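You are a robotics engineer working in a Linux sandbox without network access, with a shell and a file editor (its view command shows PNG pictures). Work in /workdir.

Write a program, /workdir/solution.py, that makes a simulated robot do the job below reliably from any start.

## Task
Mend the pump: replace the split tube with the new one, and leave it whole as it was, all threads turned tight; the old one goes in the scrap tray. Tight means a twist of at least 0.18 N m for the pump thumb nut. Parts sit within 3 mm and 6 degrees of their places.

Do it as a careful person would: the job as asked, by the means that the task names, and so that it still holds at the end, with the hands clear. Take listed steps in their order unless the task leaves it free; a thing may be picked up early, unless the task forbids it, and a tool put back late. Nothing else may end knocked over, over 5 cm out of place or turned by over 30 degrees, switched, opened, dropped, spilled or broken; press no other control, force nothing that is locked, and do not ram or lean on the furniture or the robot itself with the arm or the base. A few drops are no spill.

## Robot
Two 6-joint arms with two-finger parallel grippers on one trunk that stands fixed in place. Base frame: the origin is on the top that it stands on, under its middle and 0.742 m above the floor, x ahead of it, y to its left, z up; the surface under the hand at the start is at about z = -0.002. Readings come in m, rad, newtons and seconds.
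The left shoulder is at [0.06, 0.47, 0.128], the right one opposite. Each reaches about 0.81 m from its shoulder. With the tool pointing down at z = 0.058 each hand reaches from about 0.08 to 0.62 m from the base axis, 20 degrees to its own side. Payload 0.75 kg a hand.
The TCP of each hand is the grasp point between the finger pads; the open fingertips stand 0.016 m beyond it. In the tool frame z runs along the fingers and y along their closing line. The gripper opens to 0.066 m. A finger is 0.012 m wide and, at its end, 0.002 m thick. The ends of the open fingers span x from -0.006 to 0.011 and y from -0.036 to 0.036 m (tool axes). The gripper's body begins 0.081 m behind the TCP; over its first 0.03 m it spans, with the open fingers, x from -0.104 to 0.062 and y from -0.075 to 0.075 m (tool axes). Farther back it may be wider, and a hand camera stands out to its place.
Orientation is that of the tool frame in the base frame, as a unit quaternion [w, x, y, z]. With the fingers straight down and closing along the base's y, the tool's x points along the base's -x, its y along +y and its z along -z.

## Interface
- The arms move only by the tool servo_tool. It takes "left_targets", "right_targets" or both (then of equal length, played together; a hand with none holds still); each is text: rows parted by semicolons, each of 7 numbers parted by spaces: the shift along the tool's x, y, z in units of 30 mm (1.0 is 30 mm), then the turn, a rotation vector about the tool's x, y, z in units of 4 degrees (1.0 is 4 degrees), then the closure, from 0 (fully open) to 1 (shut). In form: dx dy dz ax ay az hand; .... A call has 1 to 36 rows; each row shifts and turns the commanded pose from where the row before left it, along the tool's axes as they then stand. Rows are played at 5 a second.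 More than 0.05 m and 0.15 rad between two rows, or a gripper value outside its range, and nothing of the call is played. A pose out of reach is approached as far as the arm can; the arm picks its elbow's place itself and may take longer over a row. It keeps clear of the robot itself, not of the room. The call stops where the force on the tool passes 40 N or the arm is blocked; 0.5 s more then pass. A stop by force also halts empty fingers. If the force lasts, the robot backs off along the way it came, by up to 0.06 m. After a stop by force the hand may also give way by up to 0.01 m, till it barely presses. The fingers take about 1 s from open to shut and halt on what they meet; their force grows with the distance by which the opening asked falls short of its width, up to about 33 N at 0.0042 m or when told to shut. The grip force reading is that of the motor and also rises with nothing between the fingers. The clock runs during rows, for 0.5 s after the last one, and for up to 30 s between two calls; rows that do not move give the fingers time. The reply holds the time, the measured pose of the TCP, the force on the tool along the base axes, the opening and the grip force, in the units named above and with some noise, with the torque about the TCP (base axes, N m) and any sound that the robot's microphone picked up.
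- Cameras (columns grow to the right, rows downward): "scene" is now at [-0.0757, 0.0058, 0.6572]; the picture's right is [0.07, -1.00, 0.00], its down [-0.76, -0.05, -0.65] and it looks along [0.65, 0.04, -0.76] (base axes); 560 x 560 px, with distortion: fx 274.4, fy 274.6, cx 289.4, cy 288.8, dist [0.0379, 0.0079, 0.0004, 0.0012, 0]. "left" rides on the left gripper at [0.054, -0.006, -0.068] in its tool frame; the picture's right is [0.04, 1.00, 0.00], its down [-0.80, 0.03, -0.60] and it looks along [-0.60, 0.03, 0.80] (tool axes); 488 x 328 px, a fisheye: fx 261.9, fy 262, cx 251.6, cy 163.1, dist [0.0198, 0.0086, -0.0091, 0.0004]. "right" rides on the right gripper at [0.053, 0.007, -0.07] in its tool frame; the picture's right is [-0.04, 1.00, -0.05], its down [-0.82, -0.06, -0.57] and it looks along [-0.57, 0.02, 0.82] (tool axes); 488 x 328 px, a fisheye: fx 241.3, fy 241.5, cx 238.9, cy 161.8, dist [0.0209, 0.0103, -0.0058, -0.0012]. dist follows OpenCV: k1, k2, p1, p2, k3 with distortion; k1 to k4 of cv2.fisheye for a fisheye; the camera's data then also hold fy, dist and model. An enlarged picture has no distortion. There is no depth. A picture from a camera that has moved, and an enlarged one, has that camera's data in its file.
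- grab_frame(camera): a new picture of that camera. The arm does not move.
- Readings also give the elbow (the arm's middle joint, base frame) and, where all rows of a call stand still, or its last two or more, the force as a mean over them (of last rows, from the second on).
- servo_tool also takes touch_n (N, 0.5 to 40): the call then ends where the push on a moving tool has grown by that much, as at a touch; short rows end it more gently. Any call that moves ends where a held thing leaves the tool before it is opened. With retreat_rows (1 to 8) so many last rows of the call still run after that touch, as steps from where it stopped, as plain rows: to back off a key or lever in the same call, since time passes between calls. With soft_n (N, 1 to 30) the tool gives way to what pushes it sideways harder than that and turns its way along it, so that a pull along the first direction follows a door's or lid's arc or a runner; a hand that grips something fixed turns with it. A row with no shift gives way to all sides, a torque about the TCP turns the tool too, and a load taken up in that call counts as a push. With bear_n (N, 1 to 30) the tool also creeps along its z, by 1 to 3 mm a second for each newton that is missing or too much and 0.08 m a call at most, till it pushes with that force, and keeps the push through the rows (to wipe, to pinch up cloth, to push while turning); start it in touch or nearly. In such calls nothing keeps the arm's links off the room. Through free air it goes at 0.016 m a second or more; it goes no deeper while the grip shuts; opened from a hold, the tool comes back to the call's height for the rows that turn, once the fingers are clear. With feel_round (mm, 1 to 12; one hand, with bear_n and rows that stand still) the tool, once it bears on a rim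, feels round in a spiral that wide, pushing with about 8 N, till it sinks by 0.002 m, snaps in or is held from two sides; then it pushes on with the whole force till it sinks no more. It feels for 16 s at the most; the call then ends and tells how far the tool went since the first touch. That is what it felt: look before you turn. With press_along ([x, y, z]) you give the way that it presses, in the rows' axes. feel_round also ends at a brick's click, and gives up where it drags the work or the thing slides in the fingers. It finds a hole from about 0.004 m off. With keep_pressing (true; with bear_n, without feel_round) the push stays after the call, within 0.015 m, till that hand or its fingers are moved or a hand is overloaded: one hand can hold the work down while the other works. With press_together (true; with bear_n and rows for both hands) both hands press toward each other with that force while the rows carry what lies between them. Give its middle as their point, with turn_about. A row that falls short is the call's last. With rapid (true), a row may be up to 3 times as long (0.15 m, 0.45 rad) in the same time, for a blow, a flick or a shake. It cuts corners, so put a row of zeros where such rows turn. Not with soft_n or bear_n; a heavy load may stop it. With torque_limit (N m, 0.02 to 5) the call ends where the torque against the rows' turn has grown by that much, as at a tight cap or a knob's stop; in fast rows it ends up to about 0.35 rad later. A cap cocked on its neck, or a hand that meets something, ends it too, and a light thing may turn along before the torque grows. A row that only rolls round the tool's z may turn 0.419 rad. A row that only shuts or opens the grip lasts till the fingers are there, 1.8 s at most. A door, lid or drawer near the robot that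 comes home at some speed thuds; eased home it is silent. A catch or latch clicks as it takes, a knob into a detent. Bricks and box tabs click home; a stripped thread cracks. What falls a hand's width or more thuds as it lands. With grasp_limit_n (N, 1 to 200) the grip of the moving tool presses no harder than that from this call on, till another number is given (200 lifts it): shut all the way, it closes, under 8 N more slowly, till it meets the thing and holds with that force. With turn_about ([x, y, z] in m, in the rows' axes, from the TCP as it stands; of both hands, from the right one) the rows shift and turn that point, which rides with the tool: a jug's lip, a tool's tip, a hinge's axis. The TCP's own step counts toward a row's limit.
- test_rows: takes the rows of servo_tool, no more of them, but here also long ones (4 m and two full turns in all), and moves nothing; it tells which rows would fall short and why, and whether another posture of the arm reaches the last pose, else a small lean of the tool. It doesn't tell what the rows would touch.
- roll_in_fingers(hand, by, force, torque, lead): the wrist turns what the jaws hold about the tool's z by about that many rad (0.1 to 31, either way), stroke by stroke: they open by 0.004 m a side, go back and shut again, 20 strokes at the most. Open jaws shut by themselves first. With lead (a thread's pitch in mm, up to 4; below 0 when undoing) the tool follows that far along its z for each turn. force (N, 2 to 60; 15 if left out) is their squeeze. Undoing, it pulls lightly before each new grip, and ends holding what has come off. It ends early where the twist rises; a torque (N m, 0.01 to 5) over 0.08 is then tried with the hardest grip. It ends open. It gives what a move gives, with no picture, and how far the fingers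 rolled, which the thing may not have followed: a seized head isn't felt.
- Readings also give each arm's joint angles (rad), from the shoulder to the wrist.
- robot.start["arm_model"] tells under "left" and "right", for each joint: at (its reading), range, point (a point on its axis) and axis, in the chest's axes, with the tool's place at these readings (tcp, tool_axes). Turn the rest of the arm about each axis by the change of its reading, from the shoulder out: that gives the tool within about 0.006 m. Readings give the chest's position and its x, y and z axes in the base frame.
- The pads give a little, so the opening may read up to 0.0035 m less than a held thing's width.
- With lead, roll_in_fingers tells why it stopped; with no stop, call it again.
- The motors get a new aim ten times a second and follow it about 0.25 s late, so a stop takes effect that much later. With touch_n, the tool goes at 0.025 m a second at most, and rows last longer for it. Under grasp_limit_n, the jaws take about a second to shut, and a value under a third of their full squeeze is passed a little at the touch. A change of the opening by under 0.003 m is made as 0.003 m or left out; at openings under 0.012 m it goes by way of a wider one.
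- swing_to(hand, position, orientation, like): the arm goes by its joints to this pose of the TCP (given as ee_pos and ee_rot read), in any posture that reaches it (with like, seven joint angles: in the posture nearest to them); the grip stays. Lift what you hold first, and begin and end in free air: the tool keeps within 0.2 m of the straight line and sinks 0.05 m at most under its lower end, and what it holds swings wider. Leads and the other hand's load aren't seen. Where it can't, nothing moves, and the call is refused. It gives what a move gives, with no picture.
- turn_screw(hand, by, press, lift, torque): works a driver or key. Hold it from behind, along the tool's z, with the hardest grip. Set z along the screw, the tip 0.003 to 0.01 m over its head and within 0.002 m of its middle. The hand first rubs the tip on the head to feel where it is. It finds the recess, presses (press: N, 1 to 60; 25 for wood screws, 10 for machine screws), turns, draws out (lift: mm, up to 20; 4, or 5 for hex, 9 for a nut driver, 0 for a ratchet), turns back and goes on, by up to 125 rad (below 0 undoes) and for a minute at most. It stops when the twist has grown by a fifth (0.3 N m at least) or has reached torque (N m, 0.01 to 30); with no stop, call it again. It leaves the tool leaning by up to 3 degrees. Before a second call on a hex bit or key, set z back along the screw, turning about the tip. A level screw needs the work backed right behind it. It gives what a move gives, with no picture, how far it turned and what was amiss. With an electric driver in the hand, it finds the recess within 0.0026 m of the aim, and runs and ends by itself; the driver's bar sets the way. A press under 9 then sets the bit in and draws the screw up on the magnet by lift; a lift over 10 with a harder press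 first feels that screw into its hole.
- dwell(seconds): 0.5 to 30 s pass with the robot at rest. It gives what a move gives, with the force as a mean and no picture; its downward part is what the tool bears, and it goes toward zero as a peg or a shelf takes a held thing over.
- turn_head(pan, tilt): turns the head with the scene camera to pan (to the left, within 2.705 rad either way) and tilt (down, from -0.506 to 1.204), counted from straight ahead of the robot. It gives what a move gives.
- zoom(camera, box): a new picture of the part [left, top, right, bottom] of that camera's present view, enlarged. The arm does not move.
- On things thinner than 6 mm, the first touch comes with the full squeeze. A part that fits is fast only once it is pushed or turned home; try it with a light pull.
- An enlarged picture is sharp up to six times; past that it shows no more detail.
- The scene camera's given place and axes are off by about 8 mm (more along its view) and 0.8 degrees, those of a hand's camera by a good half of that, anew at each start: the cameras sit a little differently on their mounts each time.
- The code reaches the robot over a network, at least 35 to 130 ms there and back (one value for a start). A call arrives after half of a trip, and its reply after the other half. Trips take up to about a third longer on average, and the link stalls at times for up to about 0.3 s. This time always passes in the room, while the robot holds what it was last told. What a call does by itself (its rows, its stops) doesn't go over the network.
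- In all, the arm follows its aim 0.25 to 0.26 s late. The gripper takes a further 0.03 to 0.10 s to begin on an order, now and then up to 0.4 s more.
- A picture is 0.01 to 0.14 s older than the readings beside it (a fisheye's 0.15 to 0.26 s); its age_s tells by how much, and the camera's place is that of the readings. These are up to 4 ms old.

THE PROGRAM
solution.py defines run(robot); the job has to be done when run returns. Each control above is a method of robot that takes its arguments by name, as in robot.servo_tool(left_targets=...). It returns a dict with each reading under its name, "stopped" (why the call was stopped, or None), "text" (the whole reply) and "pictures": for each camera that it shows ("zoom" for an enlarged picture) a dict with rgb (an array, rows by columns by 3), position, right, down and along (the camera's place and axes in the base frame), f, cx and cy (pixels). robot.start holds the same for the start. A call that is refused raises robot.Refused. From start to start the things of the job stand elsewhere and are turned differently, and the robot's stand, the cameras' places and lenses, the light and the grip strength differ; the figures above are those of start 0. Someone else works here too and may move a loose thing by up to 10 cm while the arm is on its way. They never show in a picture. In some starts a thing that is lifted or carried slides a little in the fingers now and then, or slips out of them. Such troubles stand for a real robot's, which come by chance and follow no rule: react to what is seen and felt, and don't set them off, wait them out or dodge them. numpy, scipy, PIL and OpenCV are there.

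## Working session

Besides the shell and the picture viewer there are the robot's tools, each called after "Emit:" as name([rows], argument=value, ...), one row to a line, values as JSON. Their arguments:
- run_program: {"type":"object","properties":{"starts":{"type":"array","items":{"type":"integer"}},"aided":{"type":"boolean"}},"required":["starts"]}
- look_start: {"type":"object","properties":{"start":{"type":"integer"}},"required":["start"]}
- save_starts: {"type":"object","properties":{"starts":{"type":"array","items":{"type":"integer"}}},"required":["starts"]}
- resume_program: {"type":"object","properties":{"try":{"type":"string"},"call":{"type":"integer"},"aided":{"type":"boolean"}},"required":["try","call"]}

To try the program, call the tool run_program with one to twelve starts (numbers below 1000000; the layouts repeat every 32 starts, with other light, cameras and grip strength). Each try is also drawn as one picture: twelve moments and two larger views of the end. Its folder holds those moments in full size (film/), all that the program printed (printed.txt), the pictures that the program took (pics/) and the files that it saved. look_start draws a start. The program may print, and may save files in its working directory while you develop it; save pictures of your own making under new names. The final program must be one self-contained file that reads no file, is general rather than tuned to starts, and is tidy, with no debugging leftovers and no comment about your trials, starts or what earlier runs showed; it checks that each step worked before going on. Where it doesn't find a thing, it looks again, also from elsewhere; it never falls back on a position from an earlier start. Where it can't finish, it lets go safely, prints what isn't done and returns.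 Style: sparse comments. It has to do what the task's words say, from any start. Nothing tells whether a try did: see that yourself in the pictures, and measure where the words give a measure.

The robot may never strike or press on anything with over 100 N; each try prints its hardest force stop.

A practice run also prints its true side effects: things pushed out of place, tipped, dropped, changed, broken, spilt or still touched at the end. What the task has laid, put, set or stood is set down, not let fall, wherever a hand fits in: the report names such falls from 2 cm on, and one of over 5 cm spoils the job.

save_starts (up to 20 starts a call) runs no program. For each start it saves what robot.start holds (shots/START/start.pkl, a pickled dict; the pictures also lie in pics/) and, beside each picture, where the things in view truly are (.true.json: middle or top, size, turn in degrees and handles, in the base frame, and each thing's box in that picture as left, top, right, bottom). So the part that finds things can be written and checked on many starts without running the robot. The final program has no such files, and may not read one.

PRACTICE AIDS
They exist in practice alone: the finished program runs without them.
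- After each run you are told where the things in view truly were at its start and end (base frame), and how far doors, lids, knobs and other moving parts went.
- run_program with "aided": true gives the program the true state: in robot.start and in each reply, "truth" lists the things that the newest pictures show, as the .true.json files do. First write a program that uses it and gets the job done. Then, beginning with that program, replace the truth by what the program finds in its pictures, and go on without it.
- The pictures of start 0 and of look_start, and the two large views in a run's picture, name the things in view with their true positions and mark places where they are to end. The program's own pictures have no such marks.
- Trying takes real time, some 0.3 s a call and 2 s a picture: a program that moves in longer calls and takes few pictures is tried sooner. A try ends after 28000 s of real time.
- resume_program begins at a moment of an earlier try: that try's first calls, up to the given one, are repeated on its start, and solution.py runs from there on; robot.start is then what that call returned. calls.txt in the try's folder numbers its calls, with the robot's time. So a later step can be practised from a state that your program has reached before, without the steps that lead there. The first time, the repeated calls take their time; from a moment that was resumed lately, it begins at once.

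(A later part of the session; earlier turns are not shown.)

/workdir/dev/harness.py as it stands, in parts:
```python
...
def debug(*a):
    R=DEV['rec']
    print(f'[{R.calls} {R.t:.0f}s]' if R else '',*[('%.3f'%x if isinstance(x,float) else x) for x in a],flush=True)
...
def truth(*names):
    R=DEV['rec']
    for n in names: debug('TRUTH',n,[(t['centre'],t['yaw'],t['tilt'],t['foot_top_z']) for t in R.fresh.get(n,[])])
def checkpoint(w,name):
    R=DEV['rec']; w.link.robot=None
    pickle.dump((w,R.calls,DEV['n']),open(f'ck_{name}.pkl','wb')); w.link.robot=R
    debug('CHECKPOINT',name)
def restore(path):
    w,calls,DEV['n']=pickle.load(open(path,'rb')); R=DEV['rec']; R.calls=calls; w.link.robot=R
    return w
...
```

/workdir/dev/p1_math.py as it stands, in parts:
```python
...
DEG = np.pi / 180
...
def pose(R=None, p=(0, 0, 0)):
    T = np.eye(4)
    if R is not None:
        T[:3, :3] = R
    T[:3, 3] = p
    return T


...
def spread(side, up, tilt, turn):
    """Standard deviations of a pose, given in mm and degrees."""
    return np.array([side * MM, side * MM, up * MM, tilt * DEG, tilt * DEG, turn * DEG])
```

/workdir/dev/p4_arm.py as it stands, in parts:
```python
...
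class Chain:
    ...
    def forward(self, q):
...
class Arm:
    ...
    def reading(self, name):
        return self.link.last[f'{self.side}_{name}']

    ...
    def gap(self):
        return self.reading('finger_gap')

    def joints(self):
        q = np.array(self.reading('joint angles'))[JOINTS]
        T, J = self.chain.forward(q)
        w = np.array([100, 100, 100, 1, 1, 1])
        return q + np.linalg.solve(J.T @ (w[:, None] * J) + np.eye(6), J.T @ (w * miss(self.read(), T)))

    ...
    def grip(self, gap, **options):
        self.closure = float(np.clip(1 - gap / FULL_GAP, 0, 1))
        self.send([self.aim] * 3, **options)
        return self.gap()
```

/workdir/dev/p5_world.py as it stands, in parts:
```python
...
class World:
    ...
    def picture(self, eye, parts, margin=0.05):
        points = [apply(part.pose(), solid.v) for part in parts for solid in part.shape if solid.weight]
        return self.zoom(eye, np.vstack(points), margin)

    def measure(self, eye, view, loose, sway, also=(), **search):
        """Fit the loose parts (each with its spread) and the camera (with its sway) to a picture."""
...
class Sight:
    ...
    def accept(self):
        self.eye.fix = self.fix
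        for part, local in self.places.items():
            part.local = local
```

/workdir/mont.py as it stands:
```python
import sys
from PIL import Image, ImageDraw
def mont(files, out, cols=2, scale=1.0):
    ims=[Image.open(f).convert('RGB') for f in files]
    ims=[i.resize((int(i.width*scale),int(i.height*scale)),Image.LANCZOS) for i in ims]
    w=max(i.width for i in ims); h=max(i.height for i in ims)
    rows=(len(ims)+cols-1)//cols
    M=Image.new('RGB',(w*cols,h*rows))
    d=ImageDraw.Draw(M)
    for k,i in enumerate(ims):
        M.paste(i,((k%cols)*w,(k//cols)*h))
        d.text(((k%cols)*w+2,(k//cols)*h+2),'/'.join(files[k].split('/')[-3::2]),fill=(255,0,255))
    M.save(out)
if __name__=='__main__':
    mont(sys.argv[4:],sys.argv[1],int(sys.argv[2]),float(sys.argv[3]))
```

```bash
cd /workdir && cat dev/p5_world.py dev/harness.py dev/t5.py dev/build.py
```

```text
# ---------------------------------------------------------------- what is where

class Part:
    """A thing with a shape. Its holder is an arm, the pump, or nothing."""

    def __init__(self, name, plan, holder=None):
        self.name, self.plan, self.holder = name, plan, holder
        self.local, self.shape = None, build(plan)

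    def pose(self):
        return self.holder.pose() @ self.local if self.holder else self.local

    def put(self, holder, T=None):
        T = self.pose() if T is None else T
        self.holder, self.local = holder, inv(holder.pose()) @ T if holder else T

    def corners(self):
        return np.vstack([solid.v for solid in self.shape])


class Head:
    def __init__(self, link):
        self.side, self.lens = 'scene', link.last['pictures']['scene']
        self.place, self.fix = camera_pose(self.lens), np.zeros(6)
        self.mount = np.eye(4)

    def pose(self):
        return nudged(self.place, self.fix)

    def camera(self):
        return self.pose()


class World:
    def __init__(self, robot):
        self.link = Link(robot)
        self.head, self.left, self.right = Head(self.link), Arm(self.link, 'left'), Arm(self.link, 'right')
        self.arms = [self.left, self.right]
        self.pump = Part('pump', pump_plan() + board_plan())
        self.cover = Part('cover', cover_plan(), self.pump)
        self.nuts = [Part(f'{side} nut', nut_plan(), self.pump) for side in ('left', 'right')]
        self.old = Part('split tube', tube_plan(TAN, (150, 130, 90)), self.pump)
        self.new = Part('new tube', tube_plan(WHITE, CREAM))
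        self.parts = [self.pump, self.cover, *self.nuts, self.old, self.new]
        self.resize(1.03)

    def resize(self, scale):
        self.scale, self.mm = scale, scale * MM
        self.seats = {self.cover: shift(z=g.cz * self.mm), self.old: shift(), self.new: shift()}
        self.seats.update({nut: shift(m * 52 * self.mm, 0, g.nz * self.mm) for nut, m in zip(self.nuts, (-1, 1))})
        for part in self.parts:
            part.shape = build(part.plan, scale)
            if part.holder is self.pump:
                part.local = self.seats[part]

    def zoom(self, eye, points, margin=0.05):
        """An enlarged picture that shows these points as far as the camera does."""
        P = apply(inv(eye.camera()), points)
        xy = np.clip(P[:, :2] / np.maximum(P[:, 2:], 0.01), [-1.1, -0.7], [1.1, 0.7])
        low, high = xy.min(0) - margin, xy.max(0) + margin
        mid, half = (low + high) / 2, np.clip((high - low) / 2, 0.05, 0.8)
        c = lens_pixels(eye.lens, mid + half * np.array([[-1, -1], [-1, 1], [1, -1], [1, 1]]))
        height, width = eye.lens['rgb'].shape[:2]
        frame = np.clip([c[:2, 0].max(), c[::2, 1].max(), c[2:, 0].min(), c[1::2, 1].min()], 0, [width, height] * 2)
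        return View(self.link('zoom', camera=eye.side, box=[int(round(v)) for v in frame])['pictures']['zoom'])

    def picture(self, eye, parts, margin=0.05):
        points = [apply(part.pose(), solid.v) for part in parts for solid in part.shape if solid.weight]
        return self.zoom(eye, np.vstack(points), margin)

    def measure(self, eye, view, loose, sway, also=(), **search):
        """Fit the loose parts (each with its spread) and the camera (with its sway) to a picture."""
        parts = [part for part in self.parts if part.local is not None]
        shapes = [part.shape for part in parts] + [build(fingers_plan(arm.gap())) for arm in self.arms]
        rest = {other: other.pose() for other in self.arms}
        bare = nudged(eye.pose(), -eye.fix)
        sigma = np.array([sway, *loose.values()])

        def locals_of(x):
            return {part: part.local @ twist(d) for part, d in zip(loose, (x.reshape(-1, 6) * sigma)[1:])}

        def place(x):
            moved, frames = locals_of(x), {**rest, None: np.eye(4), eye: nudged(bare, x[:6] * sway)}
            for part in parts:
                frames[part] = frames[part.holder] @ moved.get(part, part.local)
            to_camera = inv(frames[eye] @ eye.mount)
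            return [to_camera @ frames[thing] for thing in parts + self.arms]

        wanted = {part: parts.index(part) for part in (*loose, *also)}
        x, edges = fit(view, shapes, place, list(wanted.values()), sigma.size, **search)
        sight = Sight(eye, x[:6] * sway, locals_of(x), edges.score(), {p: edges.score([i]) for p, i in wanted.items()})
        debug_fit(self, sight, edges, place(x), x.reshape(-1, 6) * sigma)  # DEV
        return sight

    def calibrate_mount(self, arm):
        """Find the hand camera's true place from the open fingers in its picture."""
        tips = [(x, y, z) for x in (-0.02, 0.015) for y in (-0.04, 0.04) for z in (-0.01, 0.025)]
        view = self.zoom(arm, apply(arm.pose(), tips))
        sigma = spread(2.5, 5, 0.25, 0.25)
        x, edges = fit(view, [build(fingers_plan(arm.gap()))], lambda x: [inv(arm.told_mount @ twist(x * sigma))],
                       [0], 6, search=40, growths=(0.88, 0.94, 1, 1.06, 1.12))
        debug('mount', arm.side, edges.score(), x * sigma / spread(1, 1, 1, 1))  # DEV
        if edges.score() > 0.6:
            arm.mount = arm.told_mount @ twist(x * sigma)
        return edges.score() > 0.6

    def calibrate(self, sights):
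        """Joint offsets, the pump's place and the parts' size from several views of the pump."""
        first, sigma = self.pump.local, np.r_[np.array([1, 0.7, 0.7, 3, 2, 4]) * DEG, [2 * MM] * 3]
        errors = {self.left: slice(5, 14), self.right: slice(14, 23), self.head: slice(23, 29)}

        def adopt(x):
            self.pump.local = nudged(first, np.r_[x[:3] * 0.03, 0, 0, x[3] * 0.1])
            self.head.place = camera_pose(self.head.lens) @ twist(x[errors[self.head]] * spread(5, 9, 0.5, 0.5))
            for arm in self.arms:
                arm.offsets, arm.base[:3] = np.split(x[errors[arm]] * sigma, [6])
            return 1.03 + 0.04 * x[4]

        def residuals(x):
            scale, out = adopt(x), [x]
            for eye, q, T in sights:
                seen = self.pump.local @ pose(T[:3, :3], T[:3, 3] * scale)
                if eye is self.head:
                    pump = self.head.place @ inv(seen) @ self.pump.local
                    out.append(miss(pump, self.pump.local) / spread(1.5, 1.5, 0.5, 0.2))
                else:
                    out.append(miss(seen @ inv(eye.mount), eye.pose(q)) / spread(0.6, 0.6, 0.3, 0.2))
            return np.concatenate(out)

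        for eye in errors:
            eye.fix = np.zeros(6)
        solution = least_squares(residuals, np.zeros(29), loss='soft_l1', max_nfev=30, ftol=1e-4)
        self.resize(adopt(solution.x))
        debug('calibrated', self.scale, self.left.offsets / DEG, self.right.offsets / DEG, self.pump.local[:3, 3] * 1e3, 'res', np.abs(solution.fun[29:]).reshape(-1, 6).max(1))  # DEV


class Sight:
    """The result of one fit, which counts once it is accepted."""

    def __init__(self, eye, fix, places, score, scores):
        self.eye, self.fix, self.places, self.score, self.scores = eye, fix, places, score, scores

    def accept(self):
        self.eye.fix = self.fix
        for part, local in self.places.items():
            part.local = local



# ================= DEV HARNESS
import pickle, os, traceback, time
np.set_printoptions(precision=1, suppress=True, linewidth=200)
DEV = dict(rec=None, n=0)
class Rec:
    def __init__(s, robot):
        s.robot=robot; s.start=robot.start; s.Refused=robot.Refused; s.log=[('start',{},robot.start)]; s.calls=0; s.truth={}; s.t=0
        s.take(robot.start)
    def take(s,r):
        d={}
        for t in r.get('truth',[]):
            if 'centre' in t: d.setdefault(t['name'],[]).append(t)
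        s.truth.update(d); s.fresh=d; s.t=r.get('time_s',s.t)
    def __getattr__(s,n):
        def f(**k):
            r=getattr(s.robot,n)(**k); s.calls+=1
            s.log.append((n,k,r)); s.take(r)
            if r.get('stopped'): debug('STOPPED',n,r['stopped'])
            ex=extra(r)
            if ex and n!='zoom': debug('REPLY',n,ex)
            return r
        return f
def extra(r): return {k:v for k,v in r.items() if not(k.startswith(('left_','right_','chest','head pan','left joints allow','right joints allow')) or k in('stopped','text','time_s','truth','pictures','arm_model'))}
def debug(*a):
    R=DEV['rec']
    print(f'[{R.calls} {R.t:.0f}s]' if R else '',*[('%.3f'%x if isinstance(x,float) else x) for x in a],flush=True)
def overlay(edges,poses,k=2):
    im=cv2.resize(edges.view.rgb,None,fx=k,fy=k,interpolation=cv2.INTER_CUBIC)[...,::-1].copy()
    for p,f in zip(edges.project(poses)[0],edges.found):
        cv2.circle(im,tuple(int(v) for v in np.round(np.clip((p+.5)*k-.5,-1e4,1e4)*16)),22,(0,255,0) if f>0.3 else (0,0,255),-1,cv2.LINE_AA,4)
    return im
def debug_fit(w,sight,edges,poses,d):
    DEV['n']+=1; R=DEV['rec']; DEV['last']=(edges,poses)
    if DEV.get('quiet'): return
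    U=spread(1,1,1,1)
    debug('fit',DEV['n'],sight.eye.side,'%.2f'%sight.score,'cam',d[0]/U,*['%s %.2f %s'%(p.name,s,d[1+list(sight.places).index(p)]/U if p in sight.places else '') for p,s in sight.scores.items()])
    if R:
        os.makedirs('fits',exist_ok=True); cv2.imwrite(f"fits/{DEV['n']:03d}.jpg",overlay(edges,poses))
        parts=[p for p in w.parts if p.local is not None]
        R.log.append(('fit',dict(n=DEV['n'],eye=sight.eye.side,poses=poses,names=[p.name for p in parts],holders=[getattr(p.holder,'side',getattr(p.holder,'name',None)) for p in parts],gaps=[a.gap() for a in w.arms],scale=w.scale,scores={p.name:s for p,s in sight.scores.items()}),{}))
def truth(*names):
    R=DEV['rec']
    for n in names: debug('TRUTH',n,[(t['centre'],t['yaw'],t['tilt'],t['foot_top_z']) for t in R.fresh.get(n,[])])
def checkpoint(w,name):
    R=DEV['rec']; w.link.robot=None
    pickle.dump((w,R.calls,DEV['n']),open(f'ck_{name}.pkl','wb')); w.link.robot=R
    debug('CHECKPOINT',name)
def restore(path):
    w,calls,DEV['n']=pickle.load(open(path,'rb')); R=DEV['rec']; R.calls=calls; w.link.robot=R
    return w
def run(robot):
    import sys,types
    m=sys.modules.setdefault(World.__module__,types.ModuleType(World.__module__))
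    for k,v in list(globals().items()):
        if isinstance(v,type) and not hasattr(m,k): setattr(m,k,v)
    R=DEV['rec']=Rec(robot); t=time.time()
    try: trial(R)
    except Exception: traceback.print_exc(file=sys.stdout)
    finally:
        pickle.dump(R.log,open('log.pkl','wb'))
        debug('real time %.0f cpu %.0f'%(time.time()-t,time.process_time()))
def facing(arm, p, turn=0.0):
    d=np.asarray(p)-arm.chain.shoulder
    return pose(rz(np.arctan2(d[1],d[0])+turn)@DOWN,p)
def park(arm):
    T=arm.pose(); goal=facing(arm,[0.27,arm.sign*0.34,0.22])
    arm.go(shift(z=max(0,0.15-T[2,3]))@T,goal)
def survey(w):
    R=DEV['rec']; p=R.truth['detergent pump'][0]; t=R.truth['new tube'][0]
    w.pump.local=pose(rz(p['yaw']*DEG),[*p['centre'][:2],0.058])
    w.new.local=pose(rz(t['yaw']*DEG),t['centre'])@shift(0,0.0165,-0.015)
    for arm in w.arms: park(arm)
    sights=[]; whole=[w.pump,w.cover,w.old]
    def see(eye,sway,**k):
        v=w.picture(eye,[w.pump],0.05)
        s=w.measure(eye,v,{n:spread(0.1,0.7,0.1,0.1) for n in w.nuts},sway,whole,**k)
        if s.score>0.45:
            s.accept(); T=inv(w.pump.pose())@eye.camera(); T[:3,3]/=w.scale
            sights.append((eye,None if eye is w.head else eye.joints(),T))
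    see(w.head,spread(15,15,1.5,1.5),search=80,growths=(.96,1,1.04))
    for arm in w.arms:
        w.calibrate_mount(arm)
        c=w.pump.pose()[:3,3]
        for turn,back,up,out in ((0,0.055,0.13,0),(0.8,0.02,0.095,0.02),(-0.8,0.02,0.095,0.02),(0,0.13,0.09,0)):
            T=facing(arm,c+[0,0,up],turn); T=facing(arm,c)@shift(out)@inv(facing(arm,c))@T@shift(back)
            arm.go(T,rest=2)
            see(arm,spread(8,8,4,5),search=60,turns=np.arange(-3,4)*3*DEG,growths=(.94,1,1.06))
        park(arm)
    w.calibrate(sights)
    debug('true scale',R.truth['detergent pump board'][0]['size'][0]/0.667,p)
def look(w,arm,loose,also=(),**k):
    v=w.picture(arm,list(loose)+list(also))
    s=w.measure(arm,v,loose,spread(1.5,1.5,0.4,0.4),also,**k); s.accept(); return s
def trial(R):
    w=World(R); survey(w); checkpoint(w,'survey')
    nut=w.nuts[1]; arm=w.right
    def grasp(up=0): return facing(arm,nut.pose()[:3,3]+[0,0,4*MM+TIP+up])
    arm.closure=1-0.04/FULL_GAP
    arm.go(grasp(0.035),grasp(0.02),rest=2)
    L=lambda: look(w,arm,{w.pump:spread(2,.01,.01,1),nut:spread(.1,1,.1,.1)},[w.cover,w.old,w.nuts[0]])
    L()
    arm.settle(grasp(0.016)); L()
    arm.go(grasp(),step=0.005); arm.settle(grasp()); L()
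    debug('gap',arm.grip(0,grasp_limit_n=200),arm.reading('grasp_force')); L()
    checkpoint(w,'gripped')
    truth('pump thumb nut')
    for i in range(4):
        debug('before',arm.joints(),arm.pose()[:3,3]*1e3)
        r=w.link('roll_in_fingers',hand='right',by=-[1.5,3,12,30][i],force=30,lead=-1.0)
        debug('after',arm.joints(),arm.pose()[:3,3]*1e3,arm.gap())
        look(w,arm,{w.pump:spread(2,.01,.01,1),nut:spread(.5,3,1,.1)},[w.cover,w.old,w.nuts[0]])
        truth('pump thumb nut')
        if arm.gap()<0.028: break
    checkpoint(w,'rolled')
import sys,json,glob
def core(dev=True):
    s=''.join(open(f).read() for f in sorted(glob.glob('/workdir/dev/p[0-9]_*.py')))
    if dev:
        if 'g.bx' in s: s+='import types\ng=types.SimpleNamespace(**%r)\n'%json.load(open('/workdir/dev/geo.json'))
        return s+open('/workdir/dev/harness.py').read()
    return ''.join(l for l in s.splitlines(True) if '# DEV' not in l).rstrip()+'\n'
if __name__=='__main__':
    if sys.argv[1]=='final': s=core(False)
    else:
        s=core()+open(sys.argv[1]).read()
        s+='''
_run=run
def run(robot):
    import contextlib
    with open('debug.txt','w') as f, contextlib.redirect_stdout(f): _run(robot)
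    print(''.join(l[:160]+'\\n' for l in open('debug.txt').read().splitlines()[-2:]))
'''
    compile(s,'solution.py','exec'); open('/workdir/solution.py','w').write(s)
```

```bash
cd /workdir && cat runs/008_start0/debug.txt | cut -c1-260; cat runs/008_start0/calls.txt | cut -c1-150; ls runs/008_start0 runs/008_start0/film runs/008_start0/fits
```

```text
[3 5s] fit 1 scene 0.74 cam [-2.9  2.3 13.7 -0.4  0.4  0.3] left nut 0.86 [ 0.   0.   0.2 -0.   0.   0. ] right nut 0.55 [-0.   0.   0.5 -0.  -0.  -0. ] pump 0.77  cover 0.95  split tube 0.48 
[4 5s] mount left 0.884 [-0.   0.4 -4.   0.   0.2  0.2]
[6 8s] fit 2 left 0.64 cam [-2.8 -5.5  1.2 -0.3 -3.4 -2.3] left nut 0.75 [ 0.   0.   0.3 -0.   0.   0. ] right nut 0.85 [-0.   0.   0.1 -0.  -0.  -0. ] pump 0.46  cover 0.86  split tube 0.52 
[8 11s] fit 3 left 0.67 cam [-3.8 -7.7  0.6 -0.2 -2.8 -2.4] left nut 0.69 [ 0.   0.   0.1 -0.   0.   0. ] right nut 0.79 [-0.   0.   0.1 -0.  -0.  -0. ] pump 0.67  cover 0.80  split tube 0.56 
[10 15s] fit 4 left 0.67 cam [-2.  -5.1  0.  -0.2 -4.4 -2.3] left nut 0.68 [ 0.   0.   0.1 -0.   0.  -0. ] right nut 0.93 [-0.  -0.  -0.1  0.  -0.  -0. ] pump 0.62  cover 0.84  split tube 0.50 
[12 18s] fit 5 left 0.63 cam [-2.6 -4.4 -0.6 -0.2 -3.5 -3. ] left nut 0.85 [-0.  -0.  -0.2  0.  -0.   0. ] right nut 0.75 [-0.   0.   0.1 -0.   0.   0. ] pump 0.54  cover 0.61  split tube 0.66 
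[14 21s] mount right 0.958 [ 3.8 -2.2  1.1  0.  -0.1  0.1]
[16 24s] fit 6 right 0.71 cam [-5.9 -6.5  2.   3.3  5.6 -2. ] left nut 0.80 [ 0.   0.  -0.5  0.   0.  -0. ] right nut 0.73 [-0.   0.   0.3 -0.  -0.  -0. ] pump 0.63  cover 0.88  split tube 0.60 
[18 27s] fit 7 right 0.70 cam [-3.6 -7.1 -0.3  3.   5.5 -2.3] left nut 0.91 [ 0.   0.  -0.4 -0.   0.   0. ] right nut 0.57 [-0.   0.   0.3 -0.  -0.  -0. ] pump 0.54  cover 0.90  split tube 0.62 
[20 31s] fit 8 right 0.68 cam [-6.1 -5.3 -0.3  2.6  5.8 -2.2] left nut 0.33 [ 0.   0.   0.1 -0.   0.  -0. ] right nut 0.62 [-0.   0.  -0.2 -0.  -0.  -0. ] pump 0.64  cover 0.93  split tube 0.56 
[22 34s] fit 9 right 0.73 cam [-8.2 -7.   0.5  2.4  5.7 -3.8] left nut 0.94 [ 0.  0.  0. -0.  0.  0.] right nut 0.89 [-0.   0.   0.5  0.  -0.   0. ] pump 0.64  cover 0.87  split tube 0.63 
[23 37s] calibrated 1.010 [ 1.2 -0.3 -0.2 -2.9 -1.5 -1.5] [-2.4 -0.1 -0.4  6.3  0.4  0.7] [316.   24.4  63.3] res [1.  0.5 2.1 3.  0.7 1.4 0.3 0.8 1.6]
[23 37s] true scale 1.003 {'name': 'detergent pump', 'centre': [0.312, 0.021, 0.053], 'size': [0.13, 0.121, 0.089], 'yaw': -77.0, 'tilt': 0, 'foot_top_z': [0.009, 0.098]}
[23 37s] CHECKPOINT survey
[25 41s] fit 10 right 0.61 cam [-0.   0.1  0.1  0.1  0.1 -0. ] pump 0.44 [ 0.2  0.  -0.   0.  -0.   0. ] right nut 0.73 [-0.   0.   1.2 -0.  -0.  -0. ] cover 0.80  split tube 0.60  left nut 0.00 
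[25 41s] settle [ 0.5  1.2 -3.9 -0.1  0.1  0.1] [ 4.6 12.4 -7.8  1.1  4.6 -6.9]
[26 42s] settle [-0.4 -0.4  1.5 -0.1  0.1 -0.3] [ 4.4  9.3 -7.4  0.8  0.6 -1.1]
[27 43s] settle [-0.3  0.4  1.1  0.1  0.1  0.1] [  4.  -20.   -7.5   3.5   1.4   0.8]
[28 44s] settle [0.  0.7 0.7 0.2 0.1 0.1] [  4.  -21.2  -7.7   5.1  -0.3  -5.8]
[29 45s] settle [-0.2 -0.4 -0.9 -0.1  0.1  0.2] [  4.1 -20.6  -3.3   4.7  -4.7  -8.7]
[30 45s] fit 11 right 0.60 cam [ 0.1  0.4  1.6  0.3  0.1 -0. ] pump 0.46 [ 0.7 -0.3 -0.   0.  -0.  -0. ] right nut 0.69 [-0.   0.   0.4  0.  -0.   0. ] cover 0.82  split tube 0.57  left nut 0.00 
[31 47s] settle [ 0.2 -1.2 -2.4 -0.2  0.   0.1] [ 1.   3.3 12.5  1.1 -6.3 -6.7]
[32 48s] settle [ 0.3  1.2  0.3  0.4  0.  -0.1] [ 0.8  7.1  4.7  0.3  4.8 -4.6]
[33 48s] settle [-0.1  0.2  3.1  0.3 -0.   0.1] [ 1.2  2.   4.4  1.9 -1.1  2.9]
[34 50s] settle [-0.1  0.3  2.   0.3  0.1  0.2] [  0.6 -21.7   4.    3.7  -1.8  -8. ]
[35 50s] settle [0.2 0.6 1.1 0.4 0.1 0.1] [  0.1 -24.    4.5   5.2  -4.5 -11.2]
[36 51s] settle [-0.6 -0.3 -1.6 -0.1  0.4  0.1] [  0.7 -20.9   4.3   4.8  -2.2 -11.6]
[37 52s] settle [ 0.6  0.6 -1.   0.   0.  -0.1] [ 1.2  5.9  2.5  2.7  0.  -8.5]
[38 53s] settle [ 0.4 -0.  -0.2 -0.   0.1 -0.1] [ 0.9  6.2  2.8  3.  -3.2  4.8]
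[39 53s] fit 12 right 0.64 cam [-0.  -0.3  0.7 -0.1  0.1  0. ] pump 0.48 [-0.5  0.2 -0.   0.   0.  -0.1] right nut 0.69 [-0.  -0.  -0.1  0.  -0.   0. ] cover 0.85  split tube 0.62  left nut 0.00 
[40 55s] gap 0.024 33.100
[41 55s] fit 13 right 0.63 cam [-0.  -0.1  0.3 -0.1  0.1 -0. ] pump 0.45 [-0.1  0.1 -0.   0.   0.   0.1] right nut 0.63 [ 0.  -0.  -0.1  0.   0.   0. ] cover 0.83  split tube 0.69  left nut 0.00 
[41 55s] CHECKPOINT gripped
[41 55s] TRUTH pump thumb nut [([0.301, 0.071, 0.09], -77.0, 0, [0.083, 0.097]), ([0.324, -0.03, 0.091], 3.0, 0, [0.084, 0.098])]
[41 55s] before [ 1.1  0.6  1.1 -0.1  1.4 -0. ] [326.8 -28.  105.8]
[42 135s] REPLY roll_in_fingers {'fingers rolled': -1.152, 'strokes': 4}
[42 135s] after [ 1.1  0.6  1.1 -0.1  1.5 -3.1] [327.  -27.7 103.1] 0.066
[43 135s] fit 14 right 0.58 cam [ 0.2  0.2  0.5  0.1 -0.3 -0. ] pump 0.41 [ 0.2 -0.3 -0.  -0.  -0.  -0. ] right nut 0.81 [-0.3 -0.1 -0.6  0.1 -0.3  0. ] cover 0.83  split tube 0.36  left nut 0.00 
[43 135s] TRUTH pump thumb nut [([0.301, 0.072, 0.09], -77.0, 0, [0.083, 0.097]), ([0.324, -0.03, 0.091], 67.0, 0, [0.084, 0.098])]
[43 135s] before [ 1.1  0.6  1.1 -0.1  1.5 -3.1] [327.1 -27.5 103.3]
[44 167s] STOPPED roll_in_fingers the arm has no room for the strokes
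[44 167s] REPLY roll_in_fingers {'fingers rolled': -0.733, 'strokes': 3}
[44 167s] after [ 1.1  0.6  1.1 -0.1  1.5 -2.8] [324.7 -29.4 105.2] 0.025
[45 167s] fit 15 right 0.64 cam [ 0.1  0.4  1.5 -0.2 -0.4 -0. ] pump 0.64 [ 0.7 -0.3 -0.  -0.   0.   0.2] right nut 0.74 [-0.1 -0.   0.8 -0.  -0.   0. ] cover 0.81  split tube 0.43  left nut 0.00 
[45 167s] TRUTH pump thumb nut [([0.301, 0.071, 0.09], -77.0, 0, [0.083, 0.097]), ([0.324, -0.031, 0.092], 112.0, 0, [0.085, 0.099])]
[45 167s] CHECKPOINT rolled
[45 167s] real time 195 cpu 5
1 2.4 s servo_tool
2 5.1 s servo_tool
3 5.2 s zoom
4 5.6 s zoom
5 8.3 s servo_tool
6 8.4 s zoom
7 11.1 s servo_tool
8 11.2 s zoom
9 15.3 s servo_tool
10 15.4 s zoom
11 18.1 s servo_tool
12 18.3 s zoom
13 20.9 s servo_tool
14 21.1 s zoom
15 24.0 s servo_tool
16 24.1 s zoom
17 26.8 s servo_tool
18 26.9 s zoom
19 31.0 s servo_tool
20 31.1 s zoom
21 33.8 s servo_tool
22 33.9 s zoom
23 36.8 s servo_tool
24 40.9 s servo_tool
25 41.0 s zoom
26 42.0 s servo_tool
27 43.0 s servo_tool
28 43.8 s servo_tool
29 44.6 s servo_tool
30 45.0 s zoom
31 46.8 s servo_tool
32 47.6 s servo_tool
33 48.4 s servo_tool
34 49.5 s servo_tool
35 50.3 s servo_tool
36 51.1 s servo_tool
37 52.1 s servo_tool
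38 53.0 s servo_tool
39 53.1 s zoom
40 54.9 s servo_tool
41 55.0 s zoom
42 135.3 s roll_in_fingers
43 135.5 s zoom
44 166.7 s roll_in_fingers
45 166.9 s zoom
runs/008_start0:
calls.txt
ck_gripped.pkl
ck_rolled.pkl
ck_survey.pkl
debug.txt
film
film.png
fits
log.pkl
pics
printed.txt
solution.py

runs/008_start0/film:
00_0s.png
01_5s.png
02_11s.png
03_18s.png
04_24s.png
05_31s.png
06_42s.png
07_48s.png
08_53s.png
09_135s.png
10_167s.png
11_167s.png

runs/008_start0/fits:
001.jpg
002.jpg
003.jpg
004.jpg
005.jpg
006.jpg
007.jpg
008.jpg
009.jpg
010.jpg
011.jpg
012.jpg
013.jpg
014.jpg
015.jpg
```

View /workdir/start0/pics/000_scene.png

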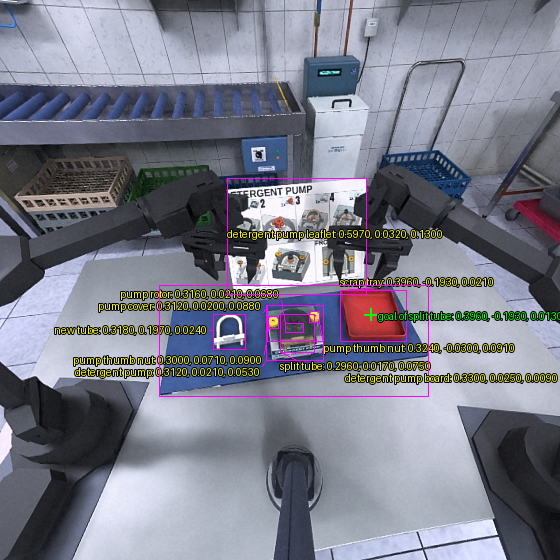

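```bash
cd /workdir && python3 mont.py /tmp/m.png 3 0.55 runs/008_start0/fits/013.jpg runs/008_start0/fits/014.jpg runs/008_start0/fits/015.jpg && python3 -c "
import pickle
L=pickle.load(open('runs/008_start0/log.pkl','rb'))
for n,k,r in L:
    if n=='roll_in_fingers': print(k); print(r['text'][:1500]); print()
"
```

```text
{'hand': 'right', 'by': -1.5, 'force': 30, 'lead': -1.0}
time_s: 135.3
left_ee_pos: [0.27, 0.3483, 0.2222]
left_ee_rot: [-0.022, 0.249, 0.968, -0.012]
left_wrist_force: [1.3, 0.3, -0.2]
left_mean force: [0.37, -0.2, 0.65]
left_torque: [0.07, 0.01, 0.02]
left_finger_gap: 0.0659
left_grasp_force: 0.1
left_joint angles: [0.497, -0.36, 0.0, 1.958, 0.033, 1.581, -0.007]
left_elbow: [0.0159, 0.494, 0.43]
right_ee_pos: [0.3274, -0.0261, 0.1015]
right_ee_rot: [0.06, 0.873, 0.484, 0.029]
right_wrist_force: [1.9, 2.4, 1.5]
right_mean force: [-0.37, -0.89, 0.12]
right_torque: [-0.01, 0.04, 0.05]
right_finger_gap: 0.0658
right_grasp_force: 0.1
right_joint angles: [1.079, 0.621, 0.0, 1.077, -0.133, 1.459, -3.061]
right_elbow: [0.1651, -0.2729, 0.3369]
chest position: [0.0, -0.0, 0.128]
chest axes: [[1.0, 0.0, 0.0], [0.0, 1.0, 0.0], [0.0, 0.0, 1.0]]
head pan, tilt: [0.068, 0.86]
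fingers rolled: -1.152
strokes: 4

{'hand': 'right', 'by': -3, 'force': 30, 'lead': -1.0}
time_s: 166.7
left_ee_pos: [0.27, 0.3483, 0.2222]
left_ee_rot: [-0.022, 0.249, 0.968, -0.012]
left_wrist_force: [0.3, -0.3, 0.2]
left_torque: [0.08, -0.01, 0.04]
left_finger_gap: 0.0659
left_grasp_force: 0.0
left_joint angles: [0.497, -0.36, 0.0, 1.958, 0.033, 1.581, -0.007]
left_elbow: [0.0159, 0.494, 0.43]
right_ee_pos: [0.3251, -0.028, 0.1036]
right_ee_rot: [0.063, 0.919, 0.388, 0.036]
right_wrist_force: [4.6, 10.6, 5.0]
right_torque: [-0.18, 0.13, -0.15]
right_finger_gap: 0.0246
right_grasp_force: 33.0
right_joint angles: [1.086, 0.614, 0.0, 1.082, -0.143, 1.47, -2.841]
right_elbow: [0.1628, -0.2739, 0.3392]
chest position: [0.0, -0.0, 0.128]
chest axes: [[1.0, 0.0, 0.0001], [0.0, 1.0, 0.0], [-0.0001, 0.0, 1.0]]
head pan, tilt: [0.068, 0.86]
fingers rolled: -0.733
strokes: 3
stopped: the arm has no room for the strokes
```

View /tmp/m.png

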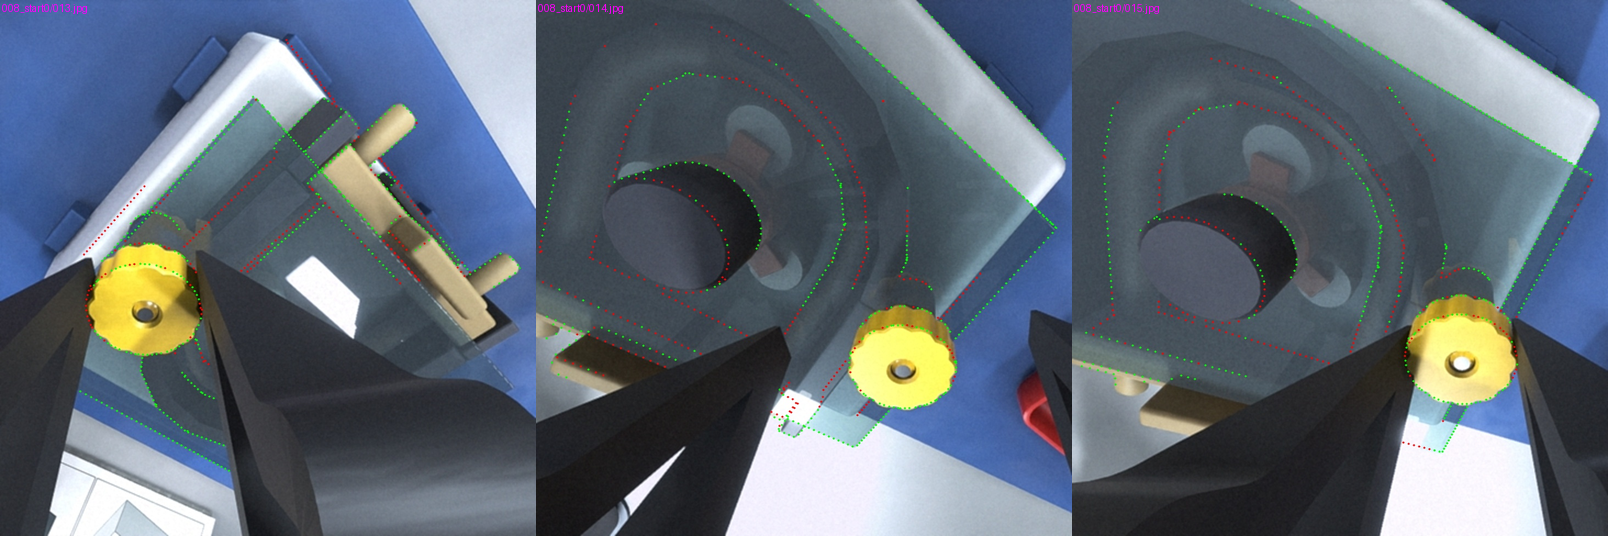

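```bash
cd /workdir && cat > dev/t6.py <<'EOF'
def look(w,arm,loose,also=(),**k):
    v=w.picture(arm,list(loose)+list(also))
    s=w.measure(arm,v,loose,spread(1.5,1.5,0.4,0.4),also,**k); s.accept(); return s
def roll(arm,angle,rate=0.41,**options):
    T,J=arm.chain.forward(arm.aim); sense=np.sign(J[3:,5]@T[:3,2])
    n=int(abs(angle)/rate)+1
    rows=';'.join([f'0 0 0 0 0 {angle/n/(4*DEG):.5f} {arm.closure:.4f}']*n)
    r=arm.link('servo_tool',**{f'{arm.side}_targets':rows},**options)
    arm.aim=arm.aim+[0,0,0,0,0,sense*angle]
    if r['stopped']: arm.aim=arm.joints()
    return r
def st(arm,tag):
    with np.printoptions(precision=2):
        debug(tag,'q5 %.3f'%arm.joints()[5],'lead',np.round((arm.aim-arm.joints())*1e3),'p',np.round(arm.pose()[:3,3]*1e3,1),'F',arm.reading('wrist_force'),'T',arm.reading('torque'),'gap',arm.gap())
def trial(R):
    w=restore('/workdir/runs/008_start0/ck_gripped.pkl')
    nut=w.nuts[1]; arm=w.right
    T,J=arm.chain.forward(arm.aim); sense=np.sign(J[3:,5]@T[:3,2]); debug('sense',sense)
    L=lambda: look(w,arm,{w.pump:spread(2,.01,.01,1),nut:spread(.5,3,1,.1)},[w.cover,w.old,w.nuts[0]])
    st(arm,'start')
    for i in range(9):
        arm.grip(0.034); 
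        roll(arm,(sense*2.8-arm.aim[5])*sense); st(arm,'back')
        arm.grip(0); st(arm,'shut')
        roll(arm,-5.6); st(arm,'undone')
        L(); truth('pump thumb nut')
        checkpoint(w,f's{i}')
EOF
python3 dev/build.py dev/t6.py
```

```text
(no output)
```

Emit:
resume_program(try="008_start0", call=41, aided=true)

```text
start 0: the program ran to its end; ended at 145 s after 45 calls; force stops 0; side effects: pump nut1 is still touched; picture: runs/009_start0/film.png
truly, at the start (base frame, m): pump rotor middle [0.316, 0.021, 0.068], turned -77.0 degrees; new tube middle [0.318, 0.197, 0.024], turned -75.0 degrees; pump cover middle [0.312, 0.02, 0.088], turned -77.0 degrees; pump thumb nut middle [0.3, 0.071, 0.09], turned -77.0 degrees; pump thumb nut middle [0.324, -0.03, 0.091], turned 3.0 degrees; split tube middle [0.296, 0.017, 0.075], turned -77.0 degrees; scrap tray top [0.396, -0.193, 0.013], turned 95.0 degrees; detergent pump middle [0.312, 0.021, 0.053], turned -77.0 degrees; scrap tray middle [0.396, -0.193, 0.021], turned 95.0 degrees; detergent pump board middle [0.33, 0.025, 0.009], turned -77.0 degrees; detergent pump leaflet middle [0.597, 0.032, 0.13], turned -77.0 degrees
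truly, at the end (base frame, m): pump rotor middle [0.316, 0.021, 0.068], turned -78.0 degrees; new tube middle [0.318, 0.197, 0.024], turned -75.0 degrees; pump cover middle [0.311, 0.02, 0.088], turned -78.0 degrees; pump thumb nut middle [0.301, 0.071, 0.09], turned -78.0 degrees; pump thumb nut middle [0.323, -0.03, 0.097], turned 3.0 degrees; split tube middle [0.296, 0.017, 0.075], turned -78.0 degrees; scrap tray top [0.396, -0.193, 0.013], turned 95.0 degrees; detergent pump middle [0.312, 0.02, 0.053], turned -78.0 degrees; detergent pump board middle [0.33, 0.025, 0.009], turned -77.0 degrees; scrap tray middle [0.396, -0.193, 0.021], turned 95.0 degrees; detergent pump leaflet middle [0.597, 0.032, 0.13], turned -77.0 degrees
[86 145s] CHECKPOINT s8
[86 145s] real time 143 cpu 2
```

```bash
cd /workdir && grep -v CHECK runs/009_start0/debug.txt | cut -c1-200; python3 mont.py /tmp/m.png 3 0.4 runs/009_start0/fits/*.jpg
```

```text
[41 55s] sense 1.000
[41 55s] start q5 -0.007 lead [ 1.  5.  3.  2. -3.  2.] p [326.8 -28.  105.8] F [-2.5, -4.5, 1.0] T [-0.06, 0.07, 0.0] gap 0.024
[43 59s] back q5 2.796 lead [ 1.  3. -0.  3.  3.  4.] p [327.  -28.  103.8] F [-0.9, -1.9, -0.3] T [0.05, -0.05, 0.11] gap 0.034
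[44 60s] shut q5 2.796 lead [ 1.  2.  1.  3. -1.  4.] p [326.9 -28.6 103.5] F [-5.2, -9.4, -0.1] T [0.03, -0.22, -0.02] gap 0.025
[45 64s] undone q5 -2.786 lead [ -1.   0.   7.   4.  -8. -14.] p [325.9 -28.  104.5] F [-0.3, 0.2, 5.4] T [0.1, 0.05, -0.1] gap 0.025
[46 64s] fit 14 right 0.66 cam [ 0.5  0.4  1.  -0.4  0.1 -0.2] pump 0.67 [ 0.4 -1.  -0.   0.   0.   0.7] right nut 0.72 [-0.1 -0.1  0.6  0.1 -0.1  0. ] cover 0.75  split tube 0.46  left nut 0.00 
[46 64s] TRUTH pump thumb nut [([0.301, 0.071, 0.09], -77.0, 0, [0.083, 0.097]), ([0.324, -0.03, 0.092], -37.0, 0, [0.085, 0.099])]
[48 69s] back q5 2.788 lead [-1.  1. -0.  3.  1. 12.] p [326.3 -27.3 103.2] F [-1.6, -3.2, 0.0] T [0.07, -0.04, 0.11] gap 0.035
[49 70s] shut q5 2.798 lead [ 1.  0.  1.  3. -3.  2.] p [326.9 -28.3 103.4] F [-1.3, -2.9, 0.7] T [-0.1, 0.02, 0.09] gap 0.024
[50 74s] undone q5 -2.789 lead [ -1.   1.   2.   4.  -2. -11.] p [326.4 -27.5 104.1] F [2.0, 5.6, 5.4] T [0.18, -0.01, -0.11] gap 0.024
[51 74s] fit 15 right 0.64 cam [ 0.   0.   1.3 -0.4  0.   0.1] pump 0.63 [ 0.1 -0.  -0.   0.   0.  -0.5] right nut 0.75 [-0.3 -0.1  0.8  0.  -0.2 -0. ] cover 0.77  split tube 0.42  left nut 0.00 
[51 74s] TRUTH pump thumb nut [([0.301, 0.072, 0.09], -77.0, 0, [0.083, 0.097]), ([0.324, -0.03, 0.093], -78.0, 0, [0.086, 0.1])]
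[53 79s] back q5 2.790 lead [-0.  1.  2.  1. -1. 10.] p [326.  -27.6 104.4] F [-1.4, -2.5, 0.2] T [0.0, -0.05, 0.07] gap 0.034
[54 80s] shut q5 2.801 lead [ 0.  1.  2.  3. -2. -1.] p [326.6 -28.1 104.6] F [0.7, 1.7, 2.5] T [-0.14, 0.02, -0.03] gap 0.024
[55 84s] undone q5 -2.785 lead [ -2.   1.   4.   4.  -5. -15.] p [325.7 -27.8 104.9] F [0.9, 2.4, 4.1] T [0.04, -0.1, -0.09] gap 0.024
[56 84s] fit 16 right 0.65 cam [ 0.2  0.2  1.4 -0.4  0.1 -0. ] pump 0.66 [ 0.2 -0.5 -0.   0.   0.  -0.1] right nut 0.72 [-0.1 -0.   0.6  0.1 -0.1 -0. ] cover 0.74  split tube 0.46  left nut 0.00 
[56 84s] TRUTH pump thumb nut [([0.301, 0.071, 0.09], -78.0, 0, [0.083, 0.097]), ([0.323, -0.03, 0.094], -117.0, 0, [0.087, 0.101])]
[58 89s] back q5 2.795 lead [-1.  1.  3.  1.  4.  5.] p [326.6 -26.3 104.6] F [1.3, 1.2, 1.5] T [0.01, -0.02, 0.12] gap 0.034
[59 90s] shut q5 2.796 lead [ 0.  1.  2.  2. -1.  4.] p [326.7 -27.6 104.6] F [-0.3, -3.2, -0.5] T [0.1, 0.11, 0.13] gap 0.024
[60 94s] undone q5 -2.786 lead [ -1.   1.   5.   3.  -2. -14.] p [326.7 -27.1 105.3] F [0.0, -0.8, 4.3] T [0.14, -0.08, -0.11] gap 0.024
[61 94s] fit 17 right 0.64 cam [ 0.   0.   1.2 -0.5  0.1  0. ] pump 0.67 [-0.  -0.1 -0.   0.   0.  -0.1] right nut 0.64 [-0.1 -0.1  0.9  0.1 -0.   0. ] cover 0.73  split tube 0.48  left nut 0.00 
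[61 94s] TRUTH pump thumb nut [([0.301, 0.071, 0.09], -78.0, 0, [0.083, 0.097]), ([0.323, -0.03, 0.095], -157.0, 0, [0.088, 0.102])]
[63 99s] back q5 2.784 lead [-1.  1. -0.  1.  0. 16.] p [325.7 -27.8 103.4] F [-2.2, -3.9, -0.4] T [0.05, -0.08, 0.08] gap 0.034
[64 100s] shut q5 2.797 lead [-0.  1. -0.  3.  4.  3.] p [326.7 -27.7 103.4] F [5.1, 7.9, 4.6] T [-0.12, 0.1, 0.11] gap 0.025
[65 104s] undone q5 -2.786 lead [ -2.   1.   1.   5.   0. -14.] p [325.9 -27.5 104.1] F [0.4, 1.3, 3.4] T [0.18, 0.03, -0.11] gap 0.025
[66 104s] fit 18 right 0.62 cam [ 0.1  0.   1.5 -0.5  0.2  0. ] pump 0.68 [ 0.  -0.2 -0.   0.   0.  -0.1] right nut 0.54 [-0.   0.   0.8  0.  -0.  -0. ] cover 0.69  split tube 0.47  left nut 0.00 
[66 104s] TRUTH pump thumb nut [([0.301, 0.071, 0.09], -78.0, 0, [0.083, 0.097]), ([0.323, -0.03, 0.095], 162.0, 0, [0.088, 0.102])]
[68 109s] back q5 2.791 lead [-1.  1.  2.  3. -1.  9.] p [326.1 -27.7 104.4] F [-0.1, 0.2, 0.1] T [-0.07, 0.09, 0.09] gap 0.035
[69 110s] shut q5 2.798 lead [-0.  1.  2.  5. -2.  2.] p [326.7 -28.2 104.3] F [-4.0, -7.1, 0.0] T [0.04, -0.21, -0.03] gap 0.025
[70 114s] undone q5 -2.792 lead [-2.  1.  5.  5. -4. -8.] p [326.2 -27.6 105.1] F [-2.5, -4.4, 2.1] T [0.19, -0.01, -0.14] gap 0.025
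[71 114s] fit 19 right 0.61 cam [-0.2 -0.   1.2 -0.4  0.1  0.1] pump 0.66 [ 0.   0.4 -0.   0.   0.  -0.3] right nut 0.50 [ 0.1 -0.   0.9  0.  -0.  -0. ] cover 0.75  split tube 0.42  left nut 0.00 
[71 114s] TRUTH pump thumb nut [([0.301, 0.071, 0.09], -78.0, 0, [0.083, 0.097]), ([0.323, -0.03, 0.096], 121.0, 0, [0.089, 0.103])]
[73 119s] back q5 2.789 lead [-2. -1.  4.  3. -5. 11.] p [325.4 -27.9 103.8] F [-3.3, -6.3, -1.7] T [0.04, -0.06, 0.11] gap 0.035
[74 121s] shut q5 2.800 lead [-1. -1.  4.  6. -3.  0.] p [326.3 -28.1 103.6] F [0.8, 1.3, 2.6] T [-0.15, 0.05, 0.11] gap 0.025
[75 124s] undone q5 -2.786 lead [ -1.  -0.   4.   5.  -1. -14.] p [326.2 -27.5 103.9] F [4.2, 5.8, 6.4] T [0.09, 0.09, -0.13] gap 0.025
[76 124s] fit 20 right 0.64 cam [ 0.2  0.1  1.5 -0.4  0.2 -0.1] pump 0.68 [ 0.1 -0.3 -0.   0.   0.   0.6] right nut 0.55 [-0.1 -0.  -0.   0.  -0.  -0. ] cover 0.73  split tube 0.47  left nut 0.00 
[76 124s] TRUTH pump thumb nut [([0.301, 0.071, 0.09], -78.0, 0, [0.083, 0.097]), ([0.323, -0.03, 0.097], 81.0, 1, [0.089, 0.104])]
[78 129s] back q5 2.786 lead [-2. -1.  1.  4.  0. 14.] p [326.  -27.5 103.4] F [-1.1, -3.3, -1.0] T [0.05, -0.04, 0.1] gap 0.035
[79 131s] shut q5 2.798 lead [-2. -1.  1.  5.  3.  2.] p [326.5 -27.1 103.4] F [1.7, 1.9, 1.0] T [-0.06, 0.08, 0.06] gap 0.023
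[80 134s] undone q5 -2.790 lead [ -2.  -1.   2.   4.   0. -10.] p [326.  -27.1 103.8] F [-3.5, -4.8, -1.3] T [0.05, -0.03, -0.07] gap 0.023
[81 134s] fit 21 right 0.63 cam [-0.1 -0.1  1.3 -0.4  0.2  0.1] pump 0.68 [-0.1  0.3 -0.   0.   0.  -0.8] right nut 0.54 [-0.1 -0.   1.8  0.1 -0.1 -0. ] cover 0.73  split tube 0.45  left nut 0.00 
[81 134s] TRUTH pump thumb nut [([0.301, 0.071, 0.09], -78.0, 0, [0.083, 0.097]), ([0.323, -0.03, 0.098], 44.0, 0, [0.091, 0.105])]
[83 140s] back q5 2.797 lead [-1. -1.  2.  5. -3.  3.] p [325.9 -28.2 103.6] F [-2.5, -5.5, 0.0] T [0.07, -0.02, 0.06] gap 0.034
[84 141s] shut q5 2.801 lead [ 1. -0.  2.  0. -2. -1.] p [326.2 -28.2 103.6] F [0.3, -0.4, 0.3] T [-0.11, -0.06, -0.05] gap 0.025
[85 145s] undone q5 -2.790 lead [ -1.  -0.   2.   2.  -1. -10.] p [325.6 -27.7 103.7] F [-1.7, -2.4, 0.6] T [0.08, -0.06, -0.05] gap 0.025
[86 145s] fit 22 right 0.63 cam [ 0.1  0.2  1.3 -0.4  0.1 -0.1] pump 0.69 [ 0.2 -0.3 -0.   0.   0.   0.7] right nut 0.57 [-0.1  0.1 -1.2 -0.1 -0.1 -0. ] cover 0.73  split tube 0.43  left nut 0.00 
[86 145s] TRUTH pump thumb nut [([0.301, 0.071, 0.09], -78.0, 0, [0.083, 0.097]), ([0.323, -0.03, 0.097], 3.0, 0, [0.09, 0.104])]
[86 145s] real time 143 cpu 2
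```

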